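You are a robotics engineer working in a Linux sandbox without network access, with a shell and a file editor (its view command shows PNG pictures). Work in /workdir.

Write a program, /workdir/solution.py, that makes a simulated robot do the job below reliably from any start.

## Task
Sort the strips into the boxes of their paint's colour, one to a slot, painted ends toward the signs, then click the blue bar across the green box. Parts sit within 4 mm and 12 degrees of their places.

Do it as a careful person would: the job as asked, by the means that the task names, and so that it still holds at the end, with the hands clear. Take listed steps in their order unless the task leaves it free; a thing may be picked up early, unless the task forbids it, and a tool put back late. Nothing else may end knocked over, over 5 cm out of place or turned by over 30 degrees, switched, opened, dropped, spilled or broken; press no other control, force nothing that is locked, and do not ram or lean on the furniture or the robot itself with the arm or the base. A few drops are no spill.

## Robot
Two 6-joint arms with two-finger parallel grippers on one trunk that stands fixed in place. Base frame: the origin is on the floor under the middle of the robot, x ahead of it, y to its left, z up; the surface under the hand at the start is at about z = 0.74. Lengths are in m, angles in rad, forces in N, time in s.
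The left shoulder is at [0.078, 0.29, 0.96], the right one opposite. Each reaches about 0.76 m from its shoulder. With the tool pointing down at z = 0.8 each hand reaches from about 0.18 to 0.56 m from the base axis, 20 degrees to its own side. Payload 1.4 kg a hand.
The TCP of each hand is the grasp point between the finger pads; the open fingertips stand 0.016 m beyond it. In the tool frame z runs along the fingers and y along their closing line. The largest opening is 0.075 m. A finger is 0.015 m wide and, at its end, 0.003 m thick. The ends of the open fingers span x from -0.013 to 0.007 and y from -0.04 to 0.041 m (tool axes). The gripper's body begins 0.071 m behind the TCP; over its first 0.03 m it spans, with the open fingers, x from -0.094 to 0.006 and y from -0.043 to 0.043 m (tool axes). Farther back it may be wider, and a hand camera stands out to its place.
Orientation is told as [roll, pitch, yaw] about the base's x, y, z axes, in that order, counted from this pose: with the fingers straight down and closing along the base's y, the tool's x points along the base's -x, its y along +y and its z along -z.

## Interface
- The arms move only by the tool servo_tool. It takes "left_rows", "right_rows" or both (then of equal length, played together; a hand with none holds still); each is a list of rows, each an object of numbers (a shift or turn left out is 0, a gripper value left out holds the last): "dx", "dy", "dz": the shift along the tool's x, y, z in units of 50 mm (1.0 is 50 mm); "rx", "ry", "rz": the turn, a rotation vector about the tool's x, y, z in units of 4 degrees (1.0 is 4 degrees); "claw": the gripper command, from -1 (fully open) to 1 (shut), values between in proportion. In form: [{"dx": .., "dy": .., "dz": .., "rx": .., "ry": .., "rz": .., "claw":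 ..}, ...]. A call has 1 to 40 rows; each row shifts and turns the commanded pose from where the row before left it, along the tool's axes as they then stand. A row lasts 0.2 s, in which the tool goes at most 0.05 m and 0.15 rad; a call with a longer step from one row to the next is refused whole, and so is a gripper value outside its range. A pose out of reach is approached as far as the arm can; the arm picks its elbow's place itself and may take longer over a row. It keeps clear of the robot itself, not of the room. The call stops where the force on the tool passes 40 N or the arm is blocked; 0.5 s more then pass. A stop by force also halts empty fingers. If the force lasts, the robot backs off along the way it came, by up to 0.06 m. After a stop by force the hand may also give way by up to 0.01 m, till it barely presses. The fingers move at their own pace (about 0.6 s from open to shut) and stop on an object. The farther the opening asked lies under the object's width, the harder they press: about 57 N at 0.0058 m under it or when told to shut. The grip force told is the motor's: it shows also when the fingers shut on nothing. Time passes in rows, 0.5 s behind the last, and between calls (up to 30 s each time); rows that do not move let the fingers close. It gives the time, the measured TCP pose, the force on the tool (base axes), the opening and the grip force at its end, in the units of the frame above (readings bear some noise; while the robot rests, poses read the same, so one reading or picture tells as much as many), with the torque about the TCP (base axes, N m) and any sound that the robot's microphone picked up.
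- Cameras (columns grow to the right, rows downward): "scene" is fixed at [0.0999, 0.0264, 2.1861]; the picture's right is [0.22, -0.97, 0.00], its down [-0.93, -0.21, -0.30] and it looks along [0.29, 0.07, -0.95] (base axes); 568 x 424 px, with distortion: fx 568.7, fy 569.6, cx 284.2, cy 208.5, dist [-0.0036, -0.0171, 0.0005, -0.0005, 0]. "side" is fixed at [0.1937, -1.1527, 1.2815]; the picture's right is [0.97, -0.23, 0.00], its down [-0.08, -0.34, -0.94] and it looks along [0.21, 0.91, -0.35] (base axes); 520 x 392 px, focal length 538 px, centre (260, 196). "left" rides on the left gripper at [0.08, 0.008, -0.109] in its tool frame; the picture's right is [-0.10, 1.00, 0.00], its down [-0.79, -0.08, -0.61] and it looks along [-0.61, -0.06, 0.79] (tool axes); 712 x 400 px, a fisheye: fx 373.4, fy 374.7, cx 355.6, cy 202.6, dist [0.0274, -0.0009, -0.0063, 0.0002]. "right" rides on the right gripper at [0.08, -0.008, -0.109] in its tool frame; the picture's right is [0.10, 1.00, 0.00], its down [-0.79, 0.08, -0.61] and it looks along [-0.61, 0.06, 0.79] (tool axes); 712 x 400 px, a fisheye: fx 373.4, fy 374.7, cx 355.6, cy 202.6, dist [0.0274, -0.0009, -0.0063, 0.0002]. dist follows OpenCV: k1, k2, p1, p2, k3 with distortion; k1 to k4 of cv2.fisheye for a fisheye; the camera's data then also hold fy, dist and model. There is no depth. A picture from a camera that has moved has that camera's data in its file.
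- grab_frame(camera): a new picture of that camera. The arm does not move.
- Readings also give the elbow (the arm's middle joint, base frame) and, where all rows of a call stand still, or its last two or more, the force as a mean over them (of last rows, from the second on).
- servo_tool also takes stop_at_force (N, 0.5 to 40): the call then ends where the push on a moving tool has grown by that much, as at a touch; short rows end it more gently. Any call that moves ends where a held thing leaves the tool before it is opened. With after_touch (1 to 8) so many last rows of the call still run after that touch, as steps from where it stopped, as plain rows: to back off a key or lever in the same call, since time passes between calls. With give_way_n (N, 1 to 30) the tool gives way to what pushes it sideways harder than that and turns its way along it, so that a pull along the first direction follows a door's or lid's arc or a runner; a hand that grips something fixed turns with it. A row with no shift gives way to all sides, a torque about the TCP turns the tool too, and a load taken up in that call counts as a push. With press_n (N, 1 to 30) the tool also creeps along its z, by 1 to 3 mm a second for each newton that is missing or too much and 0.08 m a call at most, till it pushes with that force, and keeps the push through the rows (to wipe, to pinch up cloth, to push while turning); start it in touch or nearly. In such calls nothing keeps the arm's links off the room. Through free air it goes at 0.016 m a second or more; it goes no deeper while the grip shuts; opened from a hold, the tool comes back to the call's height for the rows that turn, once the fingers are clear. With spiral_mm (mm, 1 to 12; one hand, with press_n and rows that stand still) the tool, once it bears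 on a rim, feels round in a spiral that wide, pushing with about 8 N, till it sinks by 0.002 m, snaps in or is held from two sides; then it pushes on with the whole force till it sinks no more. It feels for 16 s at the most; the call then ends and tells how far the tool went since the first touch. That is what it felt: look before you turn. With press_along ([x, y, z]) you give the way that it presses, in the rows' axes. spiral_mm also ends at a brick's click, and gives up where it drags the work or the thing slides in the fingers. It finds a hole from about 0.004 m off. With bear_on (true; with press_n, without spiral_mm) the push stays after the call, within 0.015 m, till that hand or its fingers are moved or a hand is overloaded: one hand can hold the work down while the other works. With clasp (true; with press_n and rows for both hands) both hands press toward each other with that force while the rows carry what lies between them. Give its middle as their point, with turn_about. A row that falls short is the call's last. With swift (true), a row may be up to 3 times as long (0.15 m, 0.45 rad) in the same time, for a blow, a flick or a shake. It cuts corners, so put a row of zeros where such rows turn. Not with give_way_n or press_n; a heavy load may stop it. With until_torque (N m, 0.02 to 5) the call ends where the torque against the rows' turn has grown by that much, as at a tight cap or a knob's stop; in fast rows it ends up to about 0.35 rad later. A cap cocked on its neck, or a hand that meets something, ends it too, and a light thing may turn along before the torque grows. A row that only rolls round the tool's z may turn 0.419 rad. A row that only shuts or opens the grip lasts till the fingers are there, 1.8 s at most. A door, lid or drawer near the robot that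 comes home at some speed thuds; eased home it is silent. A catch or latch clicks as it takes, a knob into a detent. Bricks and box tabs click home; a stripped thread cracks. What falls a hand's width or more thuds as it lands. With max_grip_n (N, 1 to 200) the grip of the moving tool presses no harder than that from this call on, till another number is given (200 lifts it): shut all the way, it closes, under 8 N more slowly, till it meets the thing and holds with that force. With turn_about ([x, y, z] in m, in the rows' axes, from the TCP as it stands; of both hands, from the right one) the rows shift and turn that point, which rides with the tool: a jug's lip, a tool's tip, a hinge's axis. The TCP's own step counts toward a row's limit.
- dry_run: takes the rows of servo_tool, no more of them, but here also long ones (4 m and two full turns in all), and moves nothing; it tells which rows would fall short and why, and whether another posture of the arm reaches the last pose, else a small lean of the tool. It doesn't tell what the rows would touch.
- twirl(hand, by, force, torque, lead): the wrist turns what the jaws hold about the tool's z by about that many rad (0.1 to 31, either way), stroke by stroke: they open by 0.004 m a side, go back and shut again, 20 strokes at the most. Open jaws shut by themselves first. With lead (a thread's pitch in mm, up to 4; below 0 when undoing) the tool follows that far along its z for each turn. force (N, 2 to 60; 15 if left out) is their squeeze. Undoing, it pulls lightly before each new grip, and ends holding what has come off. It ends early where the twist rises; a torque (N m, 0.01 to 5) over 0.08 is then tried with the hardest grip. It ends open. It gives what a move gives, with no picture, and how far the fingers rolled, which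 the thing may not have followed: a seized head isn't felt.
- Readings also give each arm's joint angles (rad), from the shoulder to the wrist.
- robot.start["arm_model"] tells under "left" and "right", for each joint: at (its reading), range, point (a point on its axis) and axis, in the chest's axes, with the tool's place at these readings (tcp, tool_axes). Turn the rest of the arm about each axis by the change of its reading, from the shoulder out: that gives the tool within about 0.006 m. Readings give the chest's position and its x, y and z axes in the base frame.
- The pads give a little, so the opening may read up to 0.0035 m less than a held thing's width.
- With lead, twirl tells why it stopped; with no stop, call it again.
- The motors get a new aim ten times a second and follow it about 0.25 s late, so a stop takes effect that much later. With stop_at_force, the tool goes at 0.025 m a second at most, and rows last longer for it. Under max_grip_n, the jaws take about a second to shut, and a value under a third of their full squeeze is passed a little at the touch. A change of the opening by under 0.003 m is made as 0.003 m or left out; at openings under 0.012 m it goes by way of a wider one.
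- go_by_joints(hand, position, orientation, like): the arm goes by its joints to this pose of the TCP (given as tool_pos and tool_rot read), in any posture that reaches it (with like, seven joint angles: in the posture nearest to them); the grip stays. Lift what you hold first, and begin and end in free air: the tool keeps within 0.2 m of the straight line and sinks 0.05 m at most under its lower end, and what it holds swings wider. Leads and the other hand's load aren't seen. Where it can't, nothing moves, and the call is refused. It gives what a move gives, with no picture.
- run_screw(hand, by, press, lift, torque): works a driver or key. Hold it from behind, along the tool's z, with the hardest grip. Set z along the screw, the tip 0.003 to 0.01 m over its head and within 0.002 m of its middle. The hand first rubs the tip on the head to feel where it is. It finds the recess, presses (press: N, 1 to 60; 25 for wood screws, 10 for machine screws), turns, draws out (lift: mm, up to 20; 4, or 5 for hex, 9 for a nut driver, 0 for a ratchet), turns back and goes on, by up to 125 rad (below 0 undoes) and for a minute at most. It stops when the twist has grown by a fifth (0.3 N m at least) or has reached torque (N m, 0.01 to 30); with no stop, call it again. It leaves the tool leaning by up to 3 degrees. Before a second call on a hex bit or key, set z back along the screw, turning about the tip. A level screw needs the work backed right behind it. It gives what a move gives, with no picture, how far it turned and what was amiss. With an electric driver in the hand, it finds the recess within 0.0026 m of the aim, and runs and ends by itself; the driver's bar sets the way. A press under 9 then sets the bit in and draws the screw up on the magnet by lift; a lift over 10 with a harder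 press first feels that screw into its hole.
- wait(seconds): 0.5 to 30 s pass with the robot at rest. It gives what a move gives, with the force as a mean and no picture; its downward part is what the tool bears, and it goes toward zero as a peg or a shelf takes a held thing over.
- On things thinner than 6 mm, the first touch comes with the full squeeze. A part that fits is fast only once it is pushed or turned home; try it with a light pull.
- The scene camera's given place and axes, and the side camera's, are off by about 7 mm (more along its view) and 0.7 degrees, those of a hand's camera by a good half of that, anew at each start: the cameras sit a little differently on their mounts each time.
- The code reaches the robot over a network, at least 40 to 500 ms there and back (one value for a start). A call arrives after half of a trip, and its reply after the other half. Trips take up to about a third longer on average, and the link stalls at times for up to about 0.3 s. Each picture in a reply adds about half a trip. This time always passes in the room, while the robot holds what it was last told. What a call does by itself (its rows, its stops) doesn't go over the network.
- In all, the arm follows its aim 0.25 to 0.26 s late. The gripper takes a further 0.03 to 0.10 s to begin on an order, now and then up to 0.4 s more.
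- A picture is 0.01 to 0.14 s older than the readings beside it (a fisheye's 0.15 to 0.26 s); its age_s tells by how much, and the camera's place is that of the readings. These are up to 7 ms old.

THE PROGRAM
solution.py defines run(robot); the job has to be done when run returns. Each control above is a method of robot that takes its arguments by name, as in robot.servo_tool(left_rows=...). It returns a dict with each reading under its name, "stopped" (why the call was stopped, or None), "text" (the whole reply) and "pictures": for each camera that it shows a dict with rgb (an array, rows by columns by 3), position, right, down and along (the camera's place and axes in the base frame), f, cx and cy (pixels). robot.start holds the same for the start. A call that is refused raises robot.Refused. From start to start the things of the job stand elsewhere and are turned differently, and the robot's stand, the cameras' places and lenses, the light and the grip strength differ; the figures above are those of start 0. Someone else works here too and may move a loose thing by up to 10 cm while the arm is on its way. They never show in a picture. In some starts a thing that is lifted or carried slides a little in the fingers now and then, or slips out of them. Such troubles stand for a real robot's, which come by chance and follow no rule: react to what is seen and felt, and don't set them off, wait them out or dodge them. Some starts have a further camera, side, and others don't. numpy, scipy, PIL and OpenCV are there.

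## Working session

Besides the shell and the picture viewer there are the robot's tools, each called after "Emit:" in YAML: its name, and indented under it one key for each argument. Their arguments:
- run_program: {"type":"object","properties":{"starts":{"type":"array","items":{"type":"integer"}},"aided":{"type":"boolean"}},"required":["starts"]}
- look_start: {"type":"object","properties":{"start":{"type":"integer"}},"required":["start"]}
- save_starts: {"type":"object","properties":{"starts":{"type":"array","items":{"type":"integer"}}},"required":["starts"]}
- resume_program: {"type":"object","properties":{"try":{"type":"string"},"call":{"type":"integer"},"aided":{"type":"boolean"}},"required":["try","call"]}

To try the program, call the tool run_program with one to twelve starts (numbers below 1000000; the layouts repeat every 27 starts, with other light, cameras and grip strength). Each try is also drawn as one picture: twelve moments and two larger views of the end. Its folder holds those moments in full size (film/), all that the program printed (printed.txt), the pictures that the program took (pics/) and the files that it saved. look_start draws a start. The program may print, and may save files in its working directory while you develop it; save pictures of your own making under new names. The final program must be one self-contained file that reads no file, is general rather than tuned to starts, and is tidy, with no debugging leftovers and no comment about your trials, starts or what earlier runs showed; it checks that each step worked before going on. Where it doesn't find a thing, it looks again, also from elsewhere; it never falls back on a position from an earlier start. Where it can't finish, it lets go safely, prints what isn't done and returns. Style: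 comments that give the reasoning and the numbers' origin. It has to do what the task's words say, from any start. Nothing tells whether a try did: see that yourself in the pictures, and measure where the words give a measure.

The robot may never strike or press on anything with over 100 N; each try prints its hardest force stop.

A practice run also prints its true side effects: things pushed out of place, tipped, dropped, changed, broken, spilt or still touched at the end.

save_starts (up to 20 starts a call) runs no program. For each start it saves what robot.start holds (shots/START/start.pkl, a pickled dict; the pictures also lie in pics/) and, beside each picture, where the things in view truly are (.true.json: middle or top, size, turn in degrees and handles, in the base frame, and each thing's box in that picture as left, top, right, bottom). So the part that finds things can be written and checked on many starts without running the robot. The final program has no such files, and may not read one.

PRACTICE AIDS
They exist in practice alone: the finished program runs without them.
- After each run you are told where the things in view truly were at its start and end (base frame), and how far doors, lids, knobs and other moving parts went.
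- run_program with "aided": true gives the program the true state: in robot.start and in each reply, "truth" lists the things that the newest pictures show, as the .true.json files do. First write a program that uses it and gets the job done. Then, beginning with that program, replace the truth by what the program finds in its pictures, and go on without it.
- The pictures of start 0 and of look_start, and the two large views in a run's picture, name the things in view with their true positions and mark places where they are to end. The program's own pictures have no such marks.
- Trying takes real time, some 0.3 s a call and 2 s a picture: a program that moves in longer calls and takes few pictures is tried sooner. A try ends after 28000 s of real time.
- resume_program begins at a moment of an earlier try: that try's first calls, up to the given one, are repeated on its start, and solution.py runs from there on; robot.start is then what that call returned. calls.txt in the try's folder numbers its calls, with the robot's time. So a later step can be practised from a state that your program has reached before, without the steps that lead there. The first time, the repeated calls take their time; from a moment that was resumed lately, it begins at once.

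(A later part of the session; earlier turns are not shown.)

```bash
cd /workdir; cat src/a_*.py src/b_*.py
```

```text
"""Sort the strips into the boxes of their colour, then click the blue bar across the green box.

1. Find the boxes and both racks, and read each strip's colour and which way it faces.
2. Move the strips one by one.  One that faces the wrong way, or whose slot the other arm reaches
   better, is stood on the table and taken anew.
3. Bring the bar within reach, lay it into the green box's notches and press it until it snaps.

The arms' readings are off by millimetres and degrees, and a slot leaves 2 mm of play.  So every
fine move is steered by the hand's own camera: the edges of a known shape (fingers, rack, boxes,
strip, bar) are fitted to the picture, which gives that thing's pose relative to the fingers.  The
share of its edges that are found there tells whether the fit is right.

Poses are 4 x 4 matrices in metres.  Shapes are given in millimetres, as measured in hand-camera
pictures.  In a thing's frame z is up, and x runs along the bar or the strips (toward the signs).
"""
from contextlib import suppress
from copy import copy
from itertools import product

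import cv2
import numpy as np
from scipy.ndimage import gaussian_filter1d
from scipy.optimize import least_squares
from scipy.spatial.transform import Rotation

MM = 0.001
DEG = np.pi / 180
TABLE = 0.74  # from the robot's description


class Trouble(Exception):
    """A step did not work out."""


# ---------------------------------------------------------------------------------- geometry

def pose(rotation=np.eye(3), position=(0, 0, 0)):
    result = np.eye(4)
    result[:3, :3], result[:3, 3] = rotation, position
    return result


def shift(x=0.0, y=0.0, z=0.0):
    return pose(position=(x, y, z))


def turn(roll=0.0, pitch=0.0, yaw=0.0):
    return pose(Rotation.from_euler("xyz", [roll, pitch, yaw]).as_matrix())


NO_TURN, HALF_TURN = turn(), turn(yaw=np.pi)
BASE = pose()


def raised(frame, height):
    return shift(z=height) @ frame


def inverse(frame):
    return pose(frame[:3, :3].T, -frame[:3, :3].T @ frame[:3, 3])


def carry(frame, points):
    """Points given in a frame, told in the frame that it is given in."""
    return np.asarray(points) @ frame[:3, :3].T + frame[:3, 3]


def from_step(step):
    """A pose from six numbers: a shift and a rotation vector."""
    return pose(Rotation.from_rotvec(step[3:]).as_matrix(), step[:3])


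def to_step(frame):
    return np.r_[frame[:3, 3], Rotation.from_matrix(frame[:3, :3]).as_rotvec()]


def levelled(frame, height):
    """A level pose at this height, with the frame's place and heading on the floor plan."""
    return shift(*frame[:2, 3], height) @ turn(yaw=np.arctan2(frame[1, 0], frame[0, 0]))


def between(start, end, length, angle):
    """Poses on the straight way from start (left out) to end, in steps of at most this size."""
    step = to_step(inverse(start) @ end)
    count = int(max(np.linalg.norm(step[:3]) / length, np.linalg.norm(step[3:]) / angle)) + 1
    return [start @ from_step(step * (i + 1) / count) for i in range(count)]


# ---------------------------------------------------------------------------------- kinematics

DOWN = pose(np.diag([-1.0, 1.0, -1.0]))  # the tool with its fingers straight down
# Link lengths and joint ranges are those of robot.start["arm_model"].  The joints are counted here
# as: swing, shoulder, elbow (0 is straight), wrist pitch, wrist side and wrist roll.
SHOULDER = np.array([0.06, 0.30, 0.96])  # on the left arm's upright axis
SHOULDER_OUT, UPPER_ARM, FOREARM, WRIST = 0.020, 0.264, 0.2523, 0.0737
WRIST_TO_TCP = np.array([0.0434, 0.0, 0.1665])
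# The ranges are cut by 0.04 rad, and the elbow stays bent by 0.2 rad, which costs 3 mm of reach.
LOWEST = np.array([-2.5, -1.49, 0.20, -1.25, -1.49, -2.02])
HIGHEST = np.array([2.5, 2.02, 2.77, 1.73, 1.49, 2.02])


def joints_for(tool, side, least_bend=0.0):
    """The joint angles for a tool pose, or a stack of poses, and the reach to spare.

    side is 1 for the left arm and -1 for the right one.
    """
    rows = np.moveaxis(tool[..., :3, :], -2, 0)
    wrist = [row @ [*-WRIST_TO_TCP, 1] - at for row, at in zip(rows, SHOULDER * [1, side, 1])]
    swing = np.arctan2(wrist[1], wrist[0])
    # The parts of the tool's three axes that point outward, across and up.
    x, y, upward = (np.moveaxis(row, -1, 0) for row in rows)
    outward, across = x * np.cos(swing) + y * np.sin(swing), y * np.cos(swing) - x * np.sin(swing)
    pitch = np.arctan2(-outward[2], -upward[2])
    # Upper arm and forearm make a triangle in the upright plane.
    out = np.hypot(wrist[0], wrist[1]) + WRIST * np.sin(pitch) - SHOULDER_OUT
    up = wrist[2] + WRIST * np.cos(pitch)
    span = np.hypot(out, up)
    elbow = np.arccos(np.clip((span ** 2 - UPPER_ARM ** 2 - FOREARM ** 2)
                              / (2 * UPPER_ARM * FOREARM), -1, np.cos(least_bend)))
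    shoulder = np.arctan2(out, up) - np.arctan2(FOREARM * np.sin(elbow),
                                                UPPER_ARM + FOREARM * np.cos(elbow))
    behind = upward[2] * outward - outward[2] * upward
    angles = [swing, shoulder, elbow, np.pi + pitch - shoulder - elbow,
              np.arcsin(np.clip(across[2], -1, 1)), np.arctan2(behind[1], behind[0])]
    return np.stack(angles, -1), UPPER_ARM + FOREARM - span


def tool_for(angles, side):
    """The tool's pose at these joint angles."""
    swing, shoulder, elbow, wrist, lean, roll = angles
    pitch = shoulder + elbow + wrist - np.pi
    links = np.array([UPPER_ARM, FOREARM, -WRIST])
    slopes = [shoulder, shoulder + elbow, pitch]
    return (shift(*SHOULDER * [1, side, 1]) @ turn(yaw=swing)
            @ shift(SHOULDER_OUT + links @ np.sin(slopes), 0, links @ np.cos(slopes))
            @ turn(lean, pitch) @ turn(yaw=roll) @ DOWN @ shift(*WRIST_TO_TCP))


def tilted(tilt):
    """The tool with its fingers leaning ahead by this angle."""
    return turn(pitch=-tilt) @ DOWN


# ---------------------------------------------------------------------------------- pictures

# Hue (degrees) and saturation of each material, with room for the cameras' differences.
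HUES = {"yellow": (38, 68, 0.55, 1), "green": (95, 165, 0.30, 1), "red": (-20, 9, 0.55, 1),
        "brown": (2, 32, 0.22, 0.65), "blue": (214, 240, 0.2, 1)}


class View:
    """A picture, its lens and the camera's pose."""

    def __init__(self, picture, camera=None):
        self.rgb = picture["rgb"]
        self.image = cv2.GaussianBlur(self.rgb.astype(np.float32), (0, 0), 0.5)  # against grain
        self.focal = np.array([picture["f"], picture.get("fy", picture["f"])])
        self.centre = np.array([picture["cx"], picture["cy"]])
        self.dist = np.array(picture.get("dist", [0.0] * 5))
        self.fisheye = picture.get("model") == "fisheye"
        if camera is None:
            axes = np.array([picture["right"], picture["down"], picture["along"]]).T
            camera = pose(Rotation.from_matrix(axes).as_matrix(), picture["position"])
        self.camera = camera
        self.blind = np.zeros(self.rgb.shape[:2], bool)  # where the hand itself is in the way
        self.screens = []  # the poses and blocks of other things that may be in the way

    def project(self, points):
        """Pixels of points in the camera's frame, by OpenCV's lens models."""
        flat, depth, k = points[..., :2], points[..., 2:], self.dist
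        if self.fisheye:
            radius = np.linalg.norm(flat, axis=-1, keepdims=True) + 1e-12
            angle = np.arctan2(radius, depth)
            flat = flat / radius * angle * np.polyval([*k[::-1], 1], angle ** 2)
        else:
            flat = flat / np.maximum(depth, 1e-3)
            # Capped, or the polynomial would fold points far outside back into the picture.
            square = np.minimum((flat ** 2).sum(-1, keepdims=True), 1.5)
            flat = flat * np.polyval([k[4], k[1], k[0], 1], square)
        return flat * self.focal + self.centre

    def pixels(self, frame, points):
        return self.project(carry(inverse(self.camera) @ frame, points))

    def shows(self, frame, points):
        """Which of the points lie in the picture and not behind the hand or a screen."""
        pixels = np.round(self.pixels(frame, points)).astype(int)
        limit = np.array(self.blind.shape[::-1]) - 4
        inside = ((pixels > 3) & (pixels < limit)).all(-1)
        ahead = carry(inverse(self.camera) @ frame, points)[..., 2] > 0.02
        pixels = np.clip(pixels, 0, limit)
        shown = inside & ahead & ~self.blind[pixels[..., 1], pixels[..., 0]]
        for screen, blocks in self.screens:
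            shown &= ~self.hides(screen, blocks, carry(inverse(screen) @ frame, points))
        return shown

    def hides(self, frame, blocks, points):
        """Which points lie behind the blocks (pairs of corners).  Both are given in this frame."""
        points = points[..., None, :]
        sight = (inverse(frame) @ self.camera)[:3, 3] - points + 1e-9
        low, high = (blocks[:, 0] - points) / sight, (blocks[:, 1] - points) / sight
        enter, leave = np.minimum(low, high).max(-1), np.maximum(low, high).min(-1)
        return ((enter < leave) & (leave > 0) & (enter < 1)).any(-1)

    def balanced(self):
        """The image without the colour cast that its greys show."""
        top = self.image.max(2)
        grey = (top - self.image.min(2) < 0.25 * top) & (top > 30) & (top < 200)
        cast = np.median(self.image[grey], 0) if grey.any() else np.ones(3)
        return (self.image * cast.mean() / cast).astype(np.float32)

    def colours(self):
        """Masks of the job's colours, and of thin things that are lighter than their ground."""
        hue, rich, light = cv2.split(cv2.cvtColor(self.balanced() / 255, cv2.COLOR_RGB2HSV))
        hue = (hue + 60) % 360 - 60
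        masks = {name: (hue > h0) & (hue < h1) & (rich > r0) & (rich <= r1) & (light > 0.07)
                 for name, (h0, h1, r0, r1) in HUES.items()}
        masks["light"] = self.image.max(2) > 1.2 * cv2.medianBlur(self.rgb.max(2), 21) + 6
        return {name: mask.astype(np.float32) for name, mask in masks.items()}

    def only_blue(self):
        """This view with all else blacked out, so that the bar's shadow makes no edge."""
        image, view = self.balanced(), copy(self)
        blueness = (image[..., 2] - image[..., :2].max(2)) / (image[..., 2] + 20)
        view.image = image * np.clip((blueness - 0.07) / 0.13, 0, 1)[..., None]
        return view

    def without_blue(self):
        """This view, blind to what the bar covers."""
        view = copy(self)
        view.blind = self.blind | (cv2.dilate(self.only_blue().image.max(2), np.ones((5, 5))) > 10)
        return view


def sample(image, pixels):
    """The image's values at a two-dimensional array of pixels."""
    pixels = pixels.astype(np.float32)
    return cv2.remap(image, pixels[..., 0], pixels[..., 1], cv2.INTER_LINEAR,
                     borderMode=cv2.BORDER_REPLICATE)  # or the border would show as an edge


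def spot(view, patches, height, yaws, area):
    """Find a level pattern of coloured patches: its pose, good to a centimetre, and its score.

    The picture is laid onto the floor plan of the area (x from, x to, y from, y to) in 3 mm cells.
    A patch is (colour, half length, y from, y to); the 20 mm around it count against it.
    """
    cell = 3
    x, y = np.mgrid[area[0]:area[1]:cell * MM, area[2]:area[3]:cell * MM]
    ground = np.stack([x, y, np.full_like(x, TABLE + height * MM)], -1)
    pixels, shown = view.pixels(BASE, ground), view.shows(BASE, ground)
    colours = view.colours()
    maps = [sample(colours[patch[0]], pixels) * shown for patch in patches]
    size = max(np.hypot(length, max(-y0, y1)) for _, length, y0, y1 in patches) // cell + 10
    u, v = np.mgrid[-size:size + 1, -size:size + 1] * cell
    best = (None, -np.inf)
    for yaw in yaws:
        along, aside = u * np.cos(yaw) + v * np.sin(yaw), v * np.cos(yaw) - u * np.sin(yaw)
        score = 0
        for ground_map, (_, length, y0, y1) in zip(maps, patches):
            outside = np.maximum.reduce([abs(along) - length, y0 - aside, aside - y1]) / cell
            patch, around = np.clip(0.5 - outside, 0, 1), np.clip(7 - outside, 0, 1)
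            kernel = (2 * patch - around) / patch.sum() / len(patches)
            score = score + cv2.filter2D(ground_map, -1, kernel, borderType=cv2.BORDER_CONSTANT)
        peak = np.unravel_index(np.argmax(score), score.shape)
        if score[peak] > best[1]:
            best = (shift(x[peak], y[peak], TABLE) @ turn(yaw=yaw), score[peak])
    return best


# ---------------------------------------------------------------------------------- edge fitting

class Shape:
    """Sample points along a thing's straight edges, and the blocks that can hide them."""

    def __init__(self):
        # A row holds a point, the edge's direction, the side that is lighter, and a weight.
        self.rows = np.zeros((0, 10))
        self.blocks = np.zeros((0, 2, 3))

    def edge(self, start, end, lighter=(0, 0, 0), weight=1.0, spacing=4.0):
        """Its points keep 0.8 mm off the corners, where two edges blur into each other."""
        start, way = np.array(start, float), np.subtract(end, start)
        length = np.linalg.norm(way)
        count = max(1, round(length / spacing))
        parts = 0.5 + ((np.arange(count) + 0.5) / count - 0.5) * max(0.5, 1 - 1.6 / length)
        rest = np.tile([*way / length, *lighter, weight], (count, 1))
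        self.rows = np.r_[self.rows, np.c_[(start + parts[:, None] * way) * MM, rest]]

    def face(self, x0, x1, y0, y1, z, sides="xXyY", lighter=1, **style):
        """Edges of a level face, which is lit from above; lighter=-1 if it is a hole in one.

        sides names those that count: x for the one at x0, X for the one at x1, and so on.
        """
        for side, start, end, inward in (("x", (x0, y0, z), (x0, y1, z), (lighter, 0, 0)),
                                         ("X", (x1, y0, z), (x1, y1, z), (-lighter, 0, 0)),
                                         ("y", (x0, y0, z), (x1, y0, z), (0, lighter, 0)),
                                         ("Y", (x0, y1, z), (x1, y1, z), (0, -lighter, 0))):
            if side in sides:
                self.edge(start, end, inward, **style)

    def block(self, x0, x1, y0, y1, z0, z1):
        """It is shrunk a little, so that it doesn't hide its own edges."""
        corners = np.array([[x0, y0, z0], [x1, y1, z1]]) + [[0.3], [-0.3]]
        self.blocks = np.r_[self.blocks, corners[None] * MM]

    def seen(self, view, frame):
        """The rows that the view can show with the thing at this pose."""
        rows = self.rows[view.shows(frame, self.rows[:, :3])]
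        return rows[~view.hides(frame, self.blocks, rows[:, :3])]


class Crossings:
    """The picture's edge strength on short lines across each visible sample point of a shape.

    The lines go reach pixels to either side, in steps of half a pixel.
    """

    def __init__(self, view, shape, frame, reach):
        rows = shape.seen(view, frame)
        if len(rows) < 8:  # too little in view: a weightless stand-in keeps the sums defined
            rows = shape.rows[:8] * np.r_[np.ones(9), 0]
        self.view, self.points, self.weight = view, rows[:, :3], rows[:, 9]
        self.pixels = view.pixels(frame, self.points)
        along = view.pixels(frame, self.points + 1e-4 * rows[:, 3:6]) - self.pixels
        along /= np.linalg.norm(along, axis=1, keepdims=True) + 1e-12
        self.normal = along[:, ::-1] * [-1, 1]
        lighter = np.sign(self.across(frame, self.points + 1e-4 * rows[:, 6:9]))
        steps = np.arange(-reach - 1, reach + 1.01, 0.5)
        line = self.pixels[:, None] + steps[:, None] * self.normal[:, None]
        colour = sum(sample(view.image, line + k * along[:, None]) for k in (-1.2, 0, 1.2)) / 3
        light, white = colour.max(2), colour.min(2)
        slope = np.linalg.norm(colour[:, 4:] - colour[:, :-4], axis=2) / 2
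        # Bare metal counts as lighter than paint if it is clearly whiter.
        wrong_way = (((light[:, 4:] - light[:, :-4]) * lighter[:, None] < 0)
                     & ((white[:, 4:] - white[:, :-4]) * lighter[:, None] < 12))
        self.steps = steps[2:-2]
        # Taken relative to the brightness there, so that edges in shade count as much.
        self.slope = np.where(wrong_way, 0.25, 1) * slope / (light.mean(1, keepdims=True) + 30)
        middle = self.slope[:, 1:-1]
        is_peak = (middle >= self.slope[:, :-2]) & (middle > self.slope[:, 2:])
        self.peaks = np.pad(middle * is_peak, ((0, 0), (1, 1)))

    def across(self, frame, points):
        """How far along their lines these points show, in pixels."""
        return ((self.view.pixels(frame, points) - self.pixels) * self.normal).sum(1)

    def gains(self, frame):
        """How far each point moves across its edge for a small step of the thing."""
        now = self.across(frame, self.points)
        gain = np.stack([(self.across(frame, self.points + 1e-5 * axis) - now) / 1e-5
                         for axis in np.eye(3)], 1)
        return np.c_[gain, np.cross(self.points, gain)]

    def nearest(self):
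        """For each point the offset of the best edge near it, and how much to trust that."""
        nearness = np.exp(-(self.steps / self.steps[-1]) ** 2)
        k = np.argmax(np.sqrt(self.peaks) * nearness, 1).clip(1, len(self.steps) - 2)
        i = np.arange(len(k))
        # The top of the parabola through three steps.
        before, at, after = (self.slope[i, k + j] for j in (-1, 0, 1))
        fraction = np.clip((before - after) / np.minimum(before - 2 * at + after, -1e-9), -1, 1)
        return self.steps[k] + fraction / 4, self.weight * clearness(self.peaks[i, k])

    def share(self, within=1.0):
        """The share of the points that have an edge within so many pixels."""
        offset, trust = self.nearest()
        return trust[abs(offset) < within].sum() / (self.weight.sum() + 1e-9)


def clearness(slope):
    """0 for the slope that grain gives, 1 for a plain edge."""
    return np.clip((slope - 0.015) / 0.05, 0, 1)


FIXED = 0.01  # the doubt, in mm or degrees, for what a fit is not to change


def spread(position, angle):
    """Six doubts from one or three in mm and one or three in degrees."""
    return np.r_[np.ones(3) * position * MM, np.ones(3) * angle * DEG]


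def fit(view, shape, guess, doubt):
    """The thing's pose near a guess, and the share of its edges that are found there.

    doubt holds how far the guess may be off, along and about the thing's axes.  Many poses within
    it climb toward the picture's edges, ever less blurred; the best one is then refined.
    """
    reach = 30
    cut = Crossings(view, shape, guess, reach)
    gains, stiffness = cut.gains(guess), np.diag(1 / doubt ** 2)
    pull = gains @ np.linalg.inv(gains.T * cut.weight @ gains + stiffness)
    steps = np.random.default_rng(0).normal(size=(150, 6)) * doubt
    steps[0] = 0

    def at(table):
        columns = np.round(2 * (steps @ gains.T + reach)).astype(int).clip(0, 4 * reach)
        return table[np.arange(len(gains)), columns] * cut.weight

    for blur in (3, 2, 1.2):
        smeared = gaussian_filter1d(clearness(cut.peaks), 2 * blur, axis=1, mode="constant")
        merit = np.log(5 * blur * smeared + 0.25)  # 0.25 bounds the cost of an edge not found
        uphill = np.gradient(merit, 0.5, axis=1) * blur ** 2
        for _ in range(8):
            steps = steps + 2 * at(uphill) @ pull
    best = np.argmax(at(merit).sum(1) - ((steps / doubt) ** 2).sum(1) / 2)
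    return refine(view, shape, guess @ from_step(steps[best]), guess, doubt)


def refine(view, shape, frame, guess, doubt, reaches=(5, 3, 2, 2)):
    """As fit, from a pose that is a few pixels off: least squares that discount stray edges."""
    stiffness = np.diag(0.3 / doubt ** 2)  # an edge is good to about half a pixel
    for reach in reaches:
        cut = Crossings(view, shape, frame, reach)
        offset, trust = cut.nearest()
        for _ in range(3):
            miss, gains = cut.across(frame, cut.points) - offset, cut.gains(frame)
            weighted = gains.T * trust / (1 + (4 * miss / reach) ** 2)
            strain = stiffness @ to_step(inverse(guess) @ frame)
            frame = frame @ from_step(-np.linalg.solve(weighted @ gains + stiffness,
                                                       weighted @ miss + strain))
    return frame, Crossings(view, shape, frame, 2).share()


def best_of(results):
    return max(results, key=lambda result: result[1])


def best_in_row(view, shape, result, slots=(-1, 1)):
    """Combs repeat with every slot, so a fit has to beat its neighbours."""
    return best_of([result] + [fit(view, shape, result[0] @ shift(y=count * PITCH * MM),
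                                   spread(3, 1)) for count in slots])


def search(view, shape, guess, enough):
    """As fit, for a guess that is centimetres and degrees off.  Ends at a share that is enough."""
    image = cv2.GaussianBlur(view.image, (0, 0), 1.4)
    dx, dy = cv2.Sobel(image, -1, 1, 0) / 8, cv2.Sobel(image, -1, 0, 1) / 8
    edges = np.stack([np.linalg.norm(dx * np.cos(a) + dy * np.sin(a), axis=2)
                      for a in np.arange(8) * np.pi / 8]) / (image.max(2) + 30)
    edges = np.minimum(edges, 0.06)  # all plain edges count alike
    edges -= 0.7 * edges.mean(0)  # clutter has edges in every direction
    best = (guess, 0)
    for x, y in product((0, -24, 24), (0, -24, 24)):
        found = best_of(sweep(view, shape, guess @ shift(x * MM, y * MM), edges, twist)
                        for twist in (-0.08, -0.04, 0, 0.04, 0.08))
        best = best_of([best, best_in_row(view, shape, found, (-2, -1, 1, 2))])
        if best[1] > enough:
            break
    return best


def sweep(view, shape, guess, edges, twist):
    """Turn the shape about the camera, and fit it where it meets the most edges.

    60 pixels each way are 9 degrees, half as much again as a hand's reading may be off.  edges
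    holds the picture's edge strength for eight directions.
    """
    cut = Crossings(view, shape, guess, 1)
    points, normal = carry(inverse(view.camera) @ guess, cut.points[::3]), cut.normal[::3]
    way = np.round(np.arctan2(normal[:, 1], normal[:, 0]) * 8 / np.pi).astype(int) % 8
    swings = np.mgrid[-60:61:3, -60:61:3].reshape(2, -1).T / view.focal[0]
    turns = Rotation.from_rotvec(np.c_[swings, np.full(len(swings), twist)]).as_matrix()
    pixels = view.project(points @ turns.transpose(0, 2, 1)).round().astype(int)
    pixels = pixels.clip(0, np.array(view.blind.shape[::-1]) - 1)
    best = np.argmax(edges[way, pixels[..., 1], pixels[..., 0]] @ cut.weight[::3])
    turned = view.camera @ pose(turns[best]) @ inverse(view.camera) @ guess
    return fit(view, shape, turned, spread(7, 1.5))
```

```bash
cd /workdir; cat src/c_*.py src/d_*.py
```

```text
# ---------------------------------------------------------------------------------- the hand

# Corners of the finger at +y, counted from its inner face: the tip's edge, the inner face's back
# and front edges, the outer outline, and points that close its shadow in the picture.
FINGER = np.array([[5.6, 0, 16.5], [6.0, 2.1, 16.6], [-6.1, -0.4, 12.7], [-42.6, 1.6, -29.6],
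                   [7.0, -0.3, 9.0], [7.8, 3.4, -57.9], [7.2, 3.0, 13.2], [7.4, 7.5, -12.7],
                   [7.6, 25.0, -55.0], [7.8, 24.8, -64.1], [7, 25, -90], [7, 0, -90],
                   [-50, 0, -60], [-2, 0, 17]])
TIP = FINGER[0] * MM  # the lowest corner of a finger that leans ahead
# Balls (x, y, z, radius) that enclose that finger, and the gripper's rail, the wrist and the
# camera.  Measured in side-camera pictures.
FINGER_BALLS = np.array([(4, 0, 13, 3), (3, 0.5, 2, 5), (2, 1.5, -10, 6), (1, 3.5, -20, 7),
                         (0, 7, -31, 8), (0, 12, -42, 8), (0, 16, -55, 9), (-20, 3.5, -20, 7),
                         (-18, 9, -36, 8), (-35, 9, -35, 8), (-22, 16, -55, 9), (-45, 16, -55, 9),
                         (-65, 17, -62, 10), (-85, 17, -62, 10)]) * MM
PALM_BALLS = np.array([(x, y, -78, 9) for x in (0, -22, -44, -65, -86) for y in (-35, 35)]
                      + [(-43, 0, -120, 30), (45, 0, -118, 12), (88, 0, -120, 22)]) * MM


def hand_balls(tool, opening=35 * MM):
    """The centres and radii of the hand's balls, for a tool pose or a stack of them."""
    finger = FINGER_BALLS + [0, opening / 2, 0, 0]
    balls = np.r_[finger, finger * [1, -1, 1, 1], PALM_BALLS]
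    centres = balls[:, :3] @ np.swapaxes(tool[..., :3, :3], -1, -2) + tool[..., None, :3, 3]
    return centres, balls[:, 3]


def finger_corners(opening):
    return [(FINGER + [0, opening / MM / 2, 0]) * [1, side, 1] for side in (1, -1)]


def finger_shape(opening):
    """The tips weigh most: it is they that have to be placed."""
    shape = Shape()
    for corner in finger_corners(opening):
        for start, end, weight, spacing in ((0, 1, 3, 0.5), (2, 3, 1, 2), (4, 5, 0.3, 2),
                                            (6, 7, 1, 1), (7, 8, 1, 1), (8, 9, 0.5, 1)):
            shape.edge(corner[start], corner[end], weight=weight, spacing=spacing)
    return shape


def finger_shadow(view, tool, opening):
    """The pixels that the fingers and the gripper's rail cover, with 3 to spare."""
    mask = np.zeros(view.blind.shape, np.uint8)
    for corners in finger_corners(opening):
        pixels = view.pixels(tool, corners * MM).round().astype(np.int32)
        for part in ([0, 1, 2, 3, 4, 5, 6, 7, 13], [3, 5, 7, 8, 9, 10, 11, 12]):
            cv2.fillConvexPoly(mask, cv2.convexHull(pixels[part]), 1)
    mask[int(view.pixels(tool, [7 * MM, 0, -60 * MM])[1]):] = 1
    return cv2.dilate(mask, np.ones((7, 7))) > 0


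def hold(back, depth, tilt, roll=0.0):
    """The tool in a long thing's frame: the fingertips are so far before and below its middle."""
    return turn(roll) @ shift(-back, 0, -depth) @ tilted(tilt) @ shift(*-TIP)


def withdrawn(thing, grip, by):
    """The tool drawn back from its grip, across the thing and along the fingers' faces."""
    way = np.cross([1, 0, 0], grip[:3, 1])
    return thing @ shift(*by * way * np.sign(way[2])) @ grip


# ---------------------------------------------------------------------------------- the things

HALF_STRIP, STRIP_MIDDLE, STRIP_SIDE = 86, 6, 1.1  # half its length, height and thickness
BORDER = 41  # the paint begins this far from a strip's middle
PITCH, COMB = 22, 56  # from slot to slot, and from the middle to each of the two combs
COMBS = np.array([[-COMB, 0, 0], [COMB, 0, 0]]) * MM
RACK_SLOTS = (3.5 - np.arange(8)) * PITCH
RACK_SEAT = 26  # height of a strip's middle in a rack
BOXES = {"yellow": (163, 4), "green": (0, 8), "red": (-163, 4)}  # y of the middle, slots
BOX_SLOTS = {colour: y + ((count - 1) / 2 - np.arange(count)) * PITCH
             for colour, (y, count) in BOXES.items()}
BOX_FOOT = 5.5  # the boxes' frame lies this far above the table, in their mounting plate
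BOX_SEAT, RIM, NOTCH, SIGN = 21, 35, 27.3, 60  # heights in that frame
HALF_BAR, BAR_SIDE, BEAM = 102.2, 11, 8  # half the length, width and height of the bar's beam
BAR_MIDDLE, BAR_SEAT = 16, 36.3  # height of the beam's middle on its legs, and in the notches
BAR_ENDS = np.array([[-HALF_BAR, 0, 0], [HALF_BAR, 0, 0]]) * MM

# How the things look from above, for spot.
BOX_PATCHES = [(colour, 90, y - count * PITCH / 2 - 10, y + count * PITCH / 2 + 10)
               for colour, (y, count) in BOXES.items()]
RACK_PATCHES = [("brown", 80, -90, 90)]
STRIP_PATCHES = [("light", HALF_STRIP, -3, 3)]
BAR_PATCHES = [("blue", 102, -14, 14)]  # its top and one side
ANY_YAW = np.arange(0, 180, 2) * DEG

# What the hand has to keep clear of, as blocks between two corners.  The signs count as thick, or
# they would slip through between the balls that stand for the hand.
BOX_BULK = np.array([[(-104, -221, -99), (104, 221, 2)], [(-91, -218, -99), (91, 218, RIM)]]
                    + [[(70, y - 43, -99), (93, y + 43, SIGN)] for y, _ in BOXES.values()]) * MM
RACK_BULK = np.array([[(-95, -93, -99), (60, 93, 9)], [(-87, -92, -99), (87, 92, 32)]]) * MM
BODY_BULK = np.array([[(-200, -500, 0), (175, 500, 860)]]) * MM  # as dry_run tells it


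def clearance(frame, bulk, points):
    """How far each point lies outside a thing's blocks."""
    points = carry(inverse(frame), points)[..., None, :]
    outside = np.maximum(bulk[:, 0] - points, points - bulk[:, 1])
    return (np.linalg.norm(outside.clip(0), axis=-1) + outside.max(-1).clip(None, 0)).min(-1)


def add_combs(shape, slots, y0, y1, foot, top, mouth):
    """Two combs, 8 mm thick.  mouth is half a slot's width at the top."""
    for x in (-COMB, COMB):
        shape.block(x - 4, x + 4, y0, y1, 0, top - 4)
        shape.edge((x - 4, y0, foot), (x - 4, y1, foot), (-1, 0, 0), weight=0.4)
        for start, end in zip(np.r_[slots + mouth, y0], np.r_[y1, slots - mouth]):
            shape.face(x - 4, x + 4, start, end, top, "xX")
            shape.face(x - 4, x + 4, start, end, top, "yY", spacing=3)


def add_strip(shape, y, z):
    """A strip on edge.  Only its top shows well: the sides mirror what is around them."""
    outline = (-HALF_STRIP, HALF_STRIP, y - STRIP_SIDE, y + STRIP_SIDE)
    shape.face(*outline, z + STRIP_MIDDLE, "yY")
    shape.block(*outline, z - STRIP_MIDDLE, z + STRIP_MIDDLE)


def strip_shape(ends=False):
    """One strip; if asked, with its ends and the border of its paint, which lies toward +x."""
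    shape = Shape()
    add_strip(shape, 0, 0)
    if ends:
        side, top = STRIP_SIDE, STRIP_MIDDLE
        shape.face(-HALF_STRIP, HALF_STRIP, -side, side, top, "xX", weight=3, spacing=0.5)
        shape.edge((BORDER, -side, top), (BORDER, side, top), weight=3, spacing=0.5)
    return shape


def rack_shape(filled):
    """A rack with strips in these slots."""
    shape = Shape()
    shape.face(-94.7, 60, -92.2, 92.2, 8.6, "xyY", lighter=0)
    add_combs(shape, RACK_SLOTS, -91, 91, 8.6, 29.3, 3.45)
    for y in filled:
        add_strip(shape, y, RACK_SEAT)
    return shape


def boxes_shape(filled=()):
    """The three boxes on their plate, with strips in these slots.  Faint edges weigh less."""
    shape = Shape()
    inner, outer, plate, floor, half_sign = 88, 90.4, 2, 4.4, 42.25
    for colour, (y, count) in BOXES.items():
        near, far = count * PITCH / 2 + 7, count * PITCH / 2 + 10.2
        shape.face(-outer, outer, y - far, y + far, RIM, "xX")
        shape.face(-inner, inner, y - near, y + near, RIM, "xX", lighter=-1)
        walls = [(-inner, inner, RIM)]
        if colour == "green":
            walls = [(-inner, -12, RIM), (-10.5, 10.5, NOTCH), (12, inner, RIM)]
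        for x0, x1, top in walls:
            for y0, y1 in ((y - far, y - near), (y + near, y + far)):
                shape.face(x0, x1, y0, y1, top, "yY")
                shape.block(x0, x1, y0, y1, 0, top)
        for x0, x1, top in ((-outer, -inner, RIM), (inner, outer, RIM), (-outer, outer, floor)):
            shape.block(x0, x1, y - far, y + far, 0, top)
        shape.face(-outer, outer, y - far, y + far, plate, lighter=0, weight=0.5)
        shape.face(-inner, inner, y - near, y + near, floor, weight=0.3)
        add_combs(shape, BOX_SLOTS[colour], y - near, y + near, floor, 24, 3.15)
        sign = [(outer, y + side * half_sign, z)
                for side, z in ((1, RIM), (1, SIGN), (-1, SIGN), (-1, RIM))]
        for start, end in zip(sign, sign[1:]):
            shape.edge(start, end, weight=0.3)
        shape.block(outer, outer + 2, y - half_sign, y + half_sign, RIM, SIGN)
    shape.face(-104, 104, -220.8, 220.8, plate, weight=0.5)
    for y in filled:
        add_strip(shape, y, BOX_SEAT)
    return shape


def bar_shape():
    """The ends weigh most: they alone tell where it lies lengthwise."""
    shape = Shape()
    for z, sides, weight, spacing in ((BEAM, "xX", 1, 1.5), (BEAM, "yY", 0.3, 4),
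                                      (-BEAM, "yY", 0.15, 4), (-BAR_MIDDLE, "xX", 0.5, 2)):
        shape.face(-HALF_BAR, HALF_BAR, -BAR_SIDE, BAR_SIDE, z, sides, 0, weight=weight,
                   spacing=spacing)
    shape.block(-HALF_BAR, HALF_BAR, -BAR_SIDE, BAR_SIDE, -BEAM, BEAM)
    for x in (-HALF_BAR, HALF_BAR):  # its legs
        shape.block(*sorted((x, x * 0.97)), -BAR_SIDE, BAR_SIDE, -BAR_MIDDLE, BEAM)
        for y in (-BAR_SIDE, BAR_SIDE):
            shape.edge((x, y, -BAR_MIDDLE), (x, y, BEAM), weight=0.5, spacing=3)
    return shape


def see_bar(view, guess, doubt):
    """As fit, first with all but the bar blacked out.  That blurs its outline by a pixel, which
    is 5 mm in range, so the picture itself has the last word."""
    bar, blue_share = fit(view.only_blue(), bar_shape(), guess, doubt)
    bar, share = refine(view, bar_shape(), bar, guess, doubt, (3, 2, 2))
    return bar, min(blue_share, share)


def paint_seen(view, rack):
    """For each slot, colour and end (far, near): how many points of that paint show."""
    colours = view.colours()
    points = np.array([[(end * x, y, RACK_SEAT + STRIP_MIDDLE)
                        for x in range(BORDER + 7, HALF_STRIP - 4, 3)]
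                       for y in RACK_SLOTS for end in (1, -1)]) * MM
    pixels, shown = view.pixels(rack, points), view.shows(rack, points)
    return np.stack([(sample(colours[colour], pixels) * shown).sum(1).reshape(-1, 2)
                     for colour in BOXES], 1)


def paint_named(votes):
    """A slot's colour, and whether its painted end points ahead."""
    colour, end = np.unravel_index(np.argmax(votes), votes.shape)
    return list(BOXES)[colour], end == 0


def lengthwise(view, strip, within=60):
    """Slide a lone strip's pose along its line to where its top shows bare metal and paint.

    Returns that pose and the turn (none or half) that points its x toward the paint.  The top is
    the lightest point across the line.  Its saturation is 0.1 where bare and 0.35 where painted.
    """
    x, y = np.mgrid[-HALF_STRIP - within:HALF_STRIP + within, -8:8.1:0.5]
    points = np.dstack([x, y, np.full_like(x, STRIP_MIDDLE)]) * MM
    colour = sample(view.balanced(), view.pixels(strip, points))
    light = colour.max(2)
    top = colour[np.arange(len(x)), np.argmax(light * (abs(y) <= 1.5), 1)]
    paint = np.ptp(top, axis=1) > 0.2 * top.max(1) + 8
    bare = (top.max(1) > 1.4 * np.median(light, 1) + 10) & ~paint
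    shown = view.shows(strip, points.mean(1))
    painted = np.arange(-HALF_STRIP, HALF_STRIP) >= BORDER
    scores = np.array([np.correlate((2 * bare - 1) * shown, ~part)
                       + np.correlate((2 * paint - 1) * shown, part)
                       for part in (painted, painted[::-1])])
    slides = np.arange(-within, within + 1)
    way, k = np.unravel_index(np.argmax(scores - abs(slides) / 50), scores.shape)
    # Points that agree less those that don't: a strip gives over 0.8 of all that show.
    if scores[way, k] <= 0.65 * shown[k:k + len(painted)].sum():
        raise Trouble("a strip does not stand where it was")
    return strip @ shift(slides[k] * MM), (NO_TURN, HALF_TURN)[way]


def near_end(view, strip, within=4.5):
    """How far along the strip its bare end shows from where it should; 0 if it doesn't show.

    The end face mirrors its surroundings.  If they are dark or coloured, the whiteness rises at
    its upper edge; else it rises at the lower one, which counts less, for a rim may hide it.
    Where no end is, grain and reflections give rises of about 0.1 a millimetre.
    """
    offsets, rise = np.arange(-within, within, 0.1), 0
    for z, weight in ((STRIP_MIDDLE, 1), (-STRIP_MIDDLE, 0.6)):
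        points = np.stack(np.broadcast_arrays(offsets - HALF_STRIP, [[-0.4], [0], [0.4]], z), -1)
        white = sample(view.image, view.pixels(strip, points * MM)).mean(0).min(1)
        rise += 10 * weight * gaussian_filter1d(np.log(white + 30), 3, order=1).clip(0)
    return offsets[np.argmax(rise)] * MM if rise.max() > 0.18 else 0.0


# ---------------------------------------------------------------------------------- the arms

# In rad, to either side: how far a link trails its motor's reading (the gears' play), and how far
# the aim has to lead before the link follows (that play and the friction's dead band).  Measured
# by moving each joint to and fro, and comparing aim, reading and the hand camera's picture.
PLAY = np.array([2.4, 1.4, 0.9, 1.1, 1.3, 0.7]) / 1000
LEAD = PLAY + np.array([1.2, 4.5, 4.0, 8.0, 8.5, 8.5]) / 1000
STIFFNESS = np.array([400, 400, 280, 14, 14, 14])  # N m per rad, from readings under load
ROW_UNITS = np.repeat([0.05, 4 * DEG], 3)  # of servo_tool, which takes 40 rows of 0.2 s at most
WIDE_OPEN = 75 * MM
CLEAR = TABLE + 78 * MM  # 12 mm above the signs
ELBOW_ROOM = 110 * MM  # the camera meets the upper arm at 75 mm from the shoulder's upright axis


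class Arm:
    """One arm and its camera.  Poses given to it and by it are true ones, not readings."""

    def __init__(self, robot, name):
        self.robot, self.name = robot, name
        self.side = 1 if name == "left" else -1
        self.offsets = np.zeros(6)  # true joint angles less the read ones
        self.droop = np.zeros(6)  # how far the joints rest short of their aim, friction apart
        self.lead = np.zeros(6)  # how far the aim now leads for the friction's sake
        self.angles = np.zeros(6)  # the read ones, with the play taken out
        self.snaps = 0  # how many it has heard
        self.read(robot.start)
        self.aim = self.reading
        self.mount = inverse(self.reading) @ View(robot.start["pictures"][name]).camera
        self.held = None  # the pose of what it holds, in the tool's frame

    def listen(self, reply):
        self.snaps += "snap" in str(reply.get("heard"))
        return reply

    def read(self, reply):
        self.reading = (shift(*reply[self.name + "_tool_pos"])
                        @ turn(*reply[self.name + "_tool_rot"]) @ DOWN)
        motors = joints_for(self.reading, self.side)[0]
        self.angles = np.clip(self.angles, motors - PLAY, motors + PLAY)
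        self.opening = reply[self.name + "_opening"]
        self.force = np.array(reply[self.name + "_force"])

    @property
    def tool(self):
        return tool_for(self.angles + self.offsets, self.side)

    def angles_for(self, tool):
        """The readings that give this pose.  One out of reach gets the arm at full stretch."""
        return joints_for(tool, self.side, LOWEST[2] + self.offsets[2] + 0.01)[0] - self.offsets

    def from_shoulder(self, frame):
        """The place of a pose, or a stack of them, on the floor plan, counted from the shoulder."""
        return frame[..., :2, 3] - SHOULDER[:2] * [1, self.side]

    def facing(self, frame):
        """A level pose at this one's place, with its x pointing away from the shoulder."""
        x, y = self.from_shoulder(frame)
        return shift(*frame[:3, 3]) @ turn(yaw=np.arctan2(y, x))

    def ease(self, tool):
        """How far the pose lies within the joints' ranges, in rad.

        1 mm counts as 0.01 rad: of reach beyond a reserve of 8 mm, or of the camera's room.
        """
        angles, spare = joints_for(tool, self.side)
        angles = angles - self.offsets
        camera_out = np.linalg.norm(self.from_shoulder(tool @ self.mount), axis=-1)
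        spare = np.minimum(spare - 8 * MM, camera_out - ELBOW_ROOM + 20 * MM)
        return np.minimum(10 * spare, np.minimum(angles - LOWEST, HIGHEST - angles).min(-1))

    def lowest(self, tool):
        """The height of the lowest point of the hand and of what it holds.  The bar's bulk stands
        for a strip's as well."""
        centres, radii = hand_balls(tool)
        low = (centres[:, 2] - radii).min()
        if self.held is None:
            return low
        return min(low, carry(tool @ self.held, BAR_ENDS)[:, 2].min() - BAR_MIDDLE * MM)

    def miss(self, goal, points, frame=BASE):
        """How far points of the tool lie from where they would at goal, along the frame's axes."""
        return (carry(self.tool, points) - carry(goal, points)) @ frame[:3, :3]

    # ------------------------------------------------------------------------------ seeing

    def look(self):
        picture = self.listen(self.robot.grab_frame(camera=self.name))["pictures"][self.name]
        view = View(picture, self.tool @ self.mount)
        view.blind = finger_shadow(view, self.tool, self.opening)
        return view

    def find_mount(self, view):
        """The camera sits 4 mm and 0.4 degrees askew on the hand: the open fingers in its picture
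        tell how.  Mends the view too, and says whether they were found."""
        view.blind[:] = False
        fingers, share = fit(view, finger_shape(self.opening), self.tool, spread(4, 0.4))
        if share < 0.7:
            return False
        self.mount = inverse(fingers) @ view.camera
        view.camera = self.tool @ self.mount
        view.blind = finger_shadow(view, self.tool, self.opening)
        return True

    # ------------------------------------------------------------------------------ moving

    def play(self, aims, opening=None):
        """Send a run of joint aims, and check that the robot went through with them."""
        rows = []
        for angles in aims:
            # Kept within the ranges, so that the robot's aim stays the one reckoned here.
            aim = tool_for(np.clip(angles, LOWEST, HIGHEST), self.side)
            for goal in between(self.aim, aim, 0.048, 0.14):  # just under a row's limits
                step = to_step(inverse(self.aim) @ goal) / ROW_UNITS
                rows.append(dict(zip(("dx", "dy", "dz", "rx", "ry", "rz"), step.tolist())))
                self.aim = goal
        if opening is not None:
            rows[0]["claw"] = float(1 - 2 * opening / WIDE_OPEN)
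        for first in range(0, len(rows), 40):
            reply = self.robot.servo_tool(**{self.name + "_rows": rows[first:first + 40]})
            self.read(self.listen(reply))
            stopped = reply["stopped"] or "out of reach" in reply["text"]
            if stopped:
                self.aim, self.lead, self.droop = self.reading, np.zeros(6), np.zeros(6)
            # Shut on a strip the fingers read 1 mm, on nothing 0.
            if self.held is not None and self.opening < 0.5 * MM:
                self.held = None
                raise Trouble(f"the {self.name} hand has lost what it held")
            if stopped:
                raise Trouble(f"the {self.name} arm was stopped")

    def follow(self, path, opening=None, rest=2, free=True, bearing=0):
        """Go through these poses, one a row, and rest for so many rows.

        The aim leads by the friction.  What a hand in free air still lacks then is droop; a third
        of it is learnt each time, since stick and slip blur any single reading.
        """
        aims, angles = [], self.angles
        for tool in path:
            wanted = np.clip(self.angles_for(tool), LOWEST, HIGHEST)
            self.lead = np.clip(self.lead + 4 * (wanted - angles), -LEAD, LEAD)
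            angles = wanted
            aims.append(angles + self.lead + self.droop + bearing)
        self.play(aims + aims[-1:] * rest, opening)
        if free and rest:
            self.droop = np.clip(self.droop + 0.35 * (angles - self.angles), -0.03, 0.03)

    def move(self, *tools, speed=0.2, before=(), **options):
        """Go through the poses before, then straight to each tool pose at this speed in m/s."""
        path = [self.tool, *before]
        for goal in tools:
            # The arm follows 0.25 s late: a row's pause lets it reach each corner.
            path += between(path[-1], goal, speed / 5, min(0.12, 0.8 * speed)) + [goal]
        self.follow(path[1:-1], **options)

    def travel(self, goal, **options):
        """A long way.  It is made joint by joint, so that the wrist turns the way round that its
        range allows.  That tilts the hand, so each pose is moved clear of signs and upper arm."""
        def clear(tool):
            out = self.from_shoulder(tool @ self.mount)
            out *= max(0, ELBOW_ROOM / np.linalg.norm(out) - 1)
            return shift(*out, max(0, CLEAR - self.lowest(tool))) @ tool

        start, end = clear(self.tool), clear(goal)
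        first, last = self.angles_for(start), self.angles_for(end)
        count = int(max(*abs(last - first) / 0.1, np.linalg.norm((end - start)[:3, 3]) / 0.035)) + 1
        way = [clear(tool_for(angles + self.offsets, self.side))
               for angles in np.linspace(first, last, count + 1)]
        self.move(goal, before=between(self.tool, start, 0.03, 0.1) + way + way[-1:], **options)

    def settle(self, goal, points, within, frame=BASE, tries=6):
        """Move until the points are this near their goals.  Stick and slip take a few tries."""
        for _ in range(tries):
            if (abs(self.miss(goal, points, frame)) <= within).all():
                break
            self.move(goal, speed=0.04, rest=1)

    def lift(self):
        """Draw what it holds gently out of its seat."""
        self.move(raised(self.tool, 15 * MM), speed=0.05, rest=0)

    def rise(self, speed=0.2):
        """Go straight up, clear of the signs."""
        if self.lowest(self.tool) < CLEAR - 5 * MM:
            self.move(raised(self.tool, CLEAR - self.lowest(self.tool)), speed=speed, rest=0)

    def press(self, force, depth=14 * MM, way=(0, 0, -1), step=1.5 * MM):
        """Push the aim on until the hand is borne with this force, or a snap sounds.  Says whether
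        one of them came.  The arm yields 1 mm to about 3 N, so a step adds only a few newtons."""
        start, snaps = self.tool, self.snaps
        for gone in np.arange(step, depth, step):
            self.follow([shift(*np.multiply(way, gone)) @ start], rest=1, free=False)
            if self.force[2] > force or self.snaps > snaps:
                return True
        return False

    def bearing(self, force):
        """How far the joints' aims must lead for the fingertip to bear down with this force.
        Aiming lower instead would bend the soft wrist, and tilt the hand."""
        heights = [carry(tool_for(self.angles + change, self.side), TIP)[2]
                   for change in np.r_[np.zeros((1, 6)), 1e-4 * np.eye(6)]]
        return force * (heights[0] - np.array(heights[1:])) / 1e-4 / STIFFNESS

    def relax(self):
        """Stop pushing: aim at where the arm is."""
        self.lead = np.zeros(6)
        self.play([self.angles + self.droop] * 2)

    def grip(self, opening, rest=2):
        """Hold still while the fingers move, which takes 0.6 s for their whole way."""
        rows = 4 if abs(opening - self.opening) > 20 * MM else rest
        self.play([joints_for(self.aim, self.side)[0]] * rows, opening)
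```

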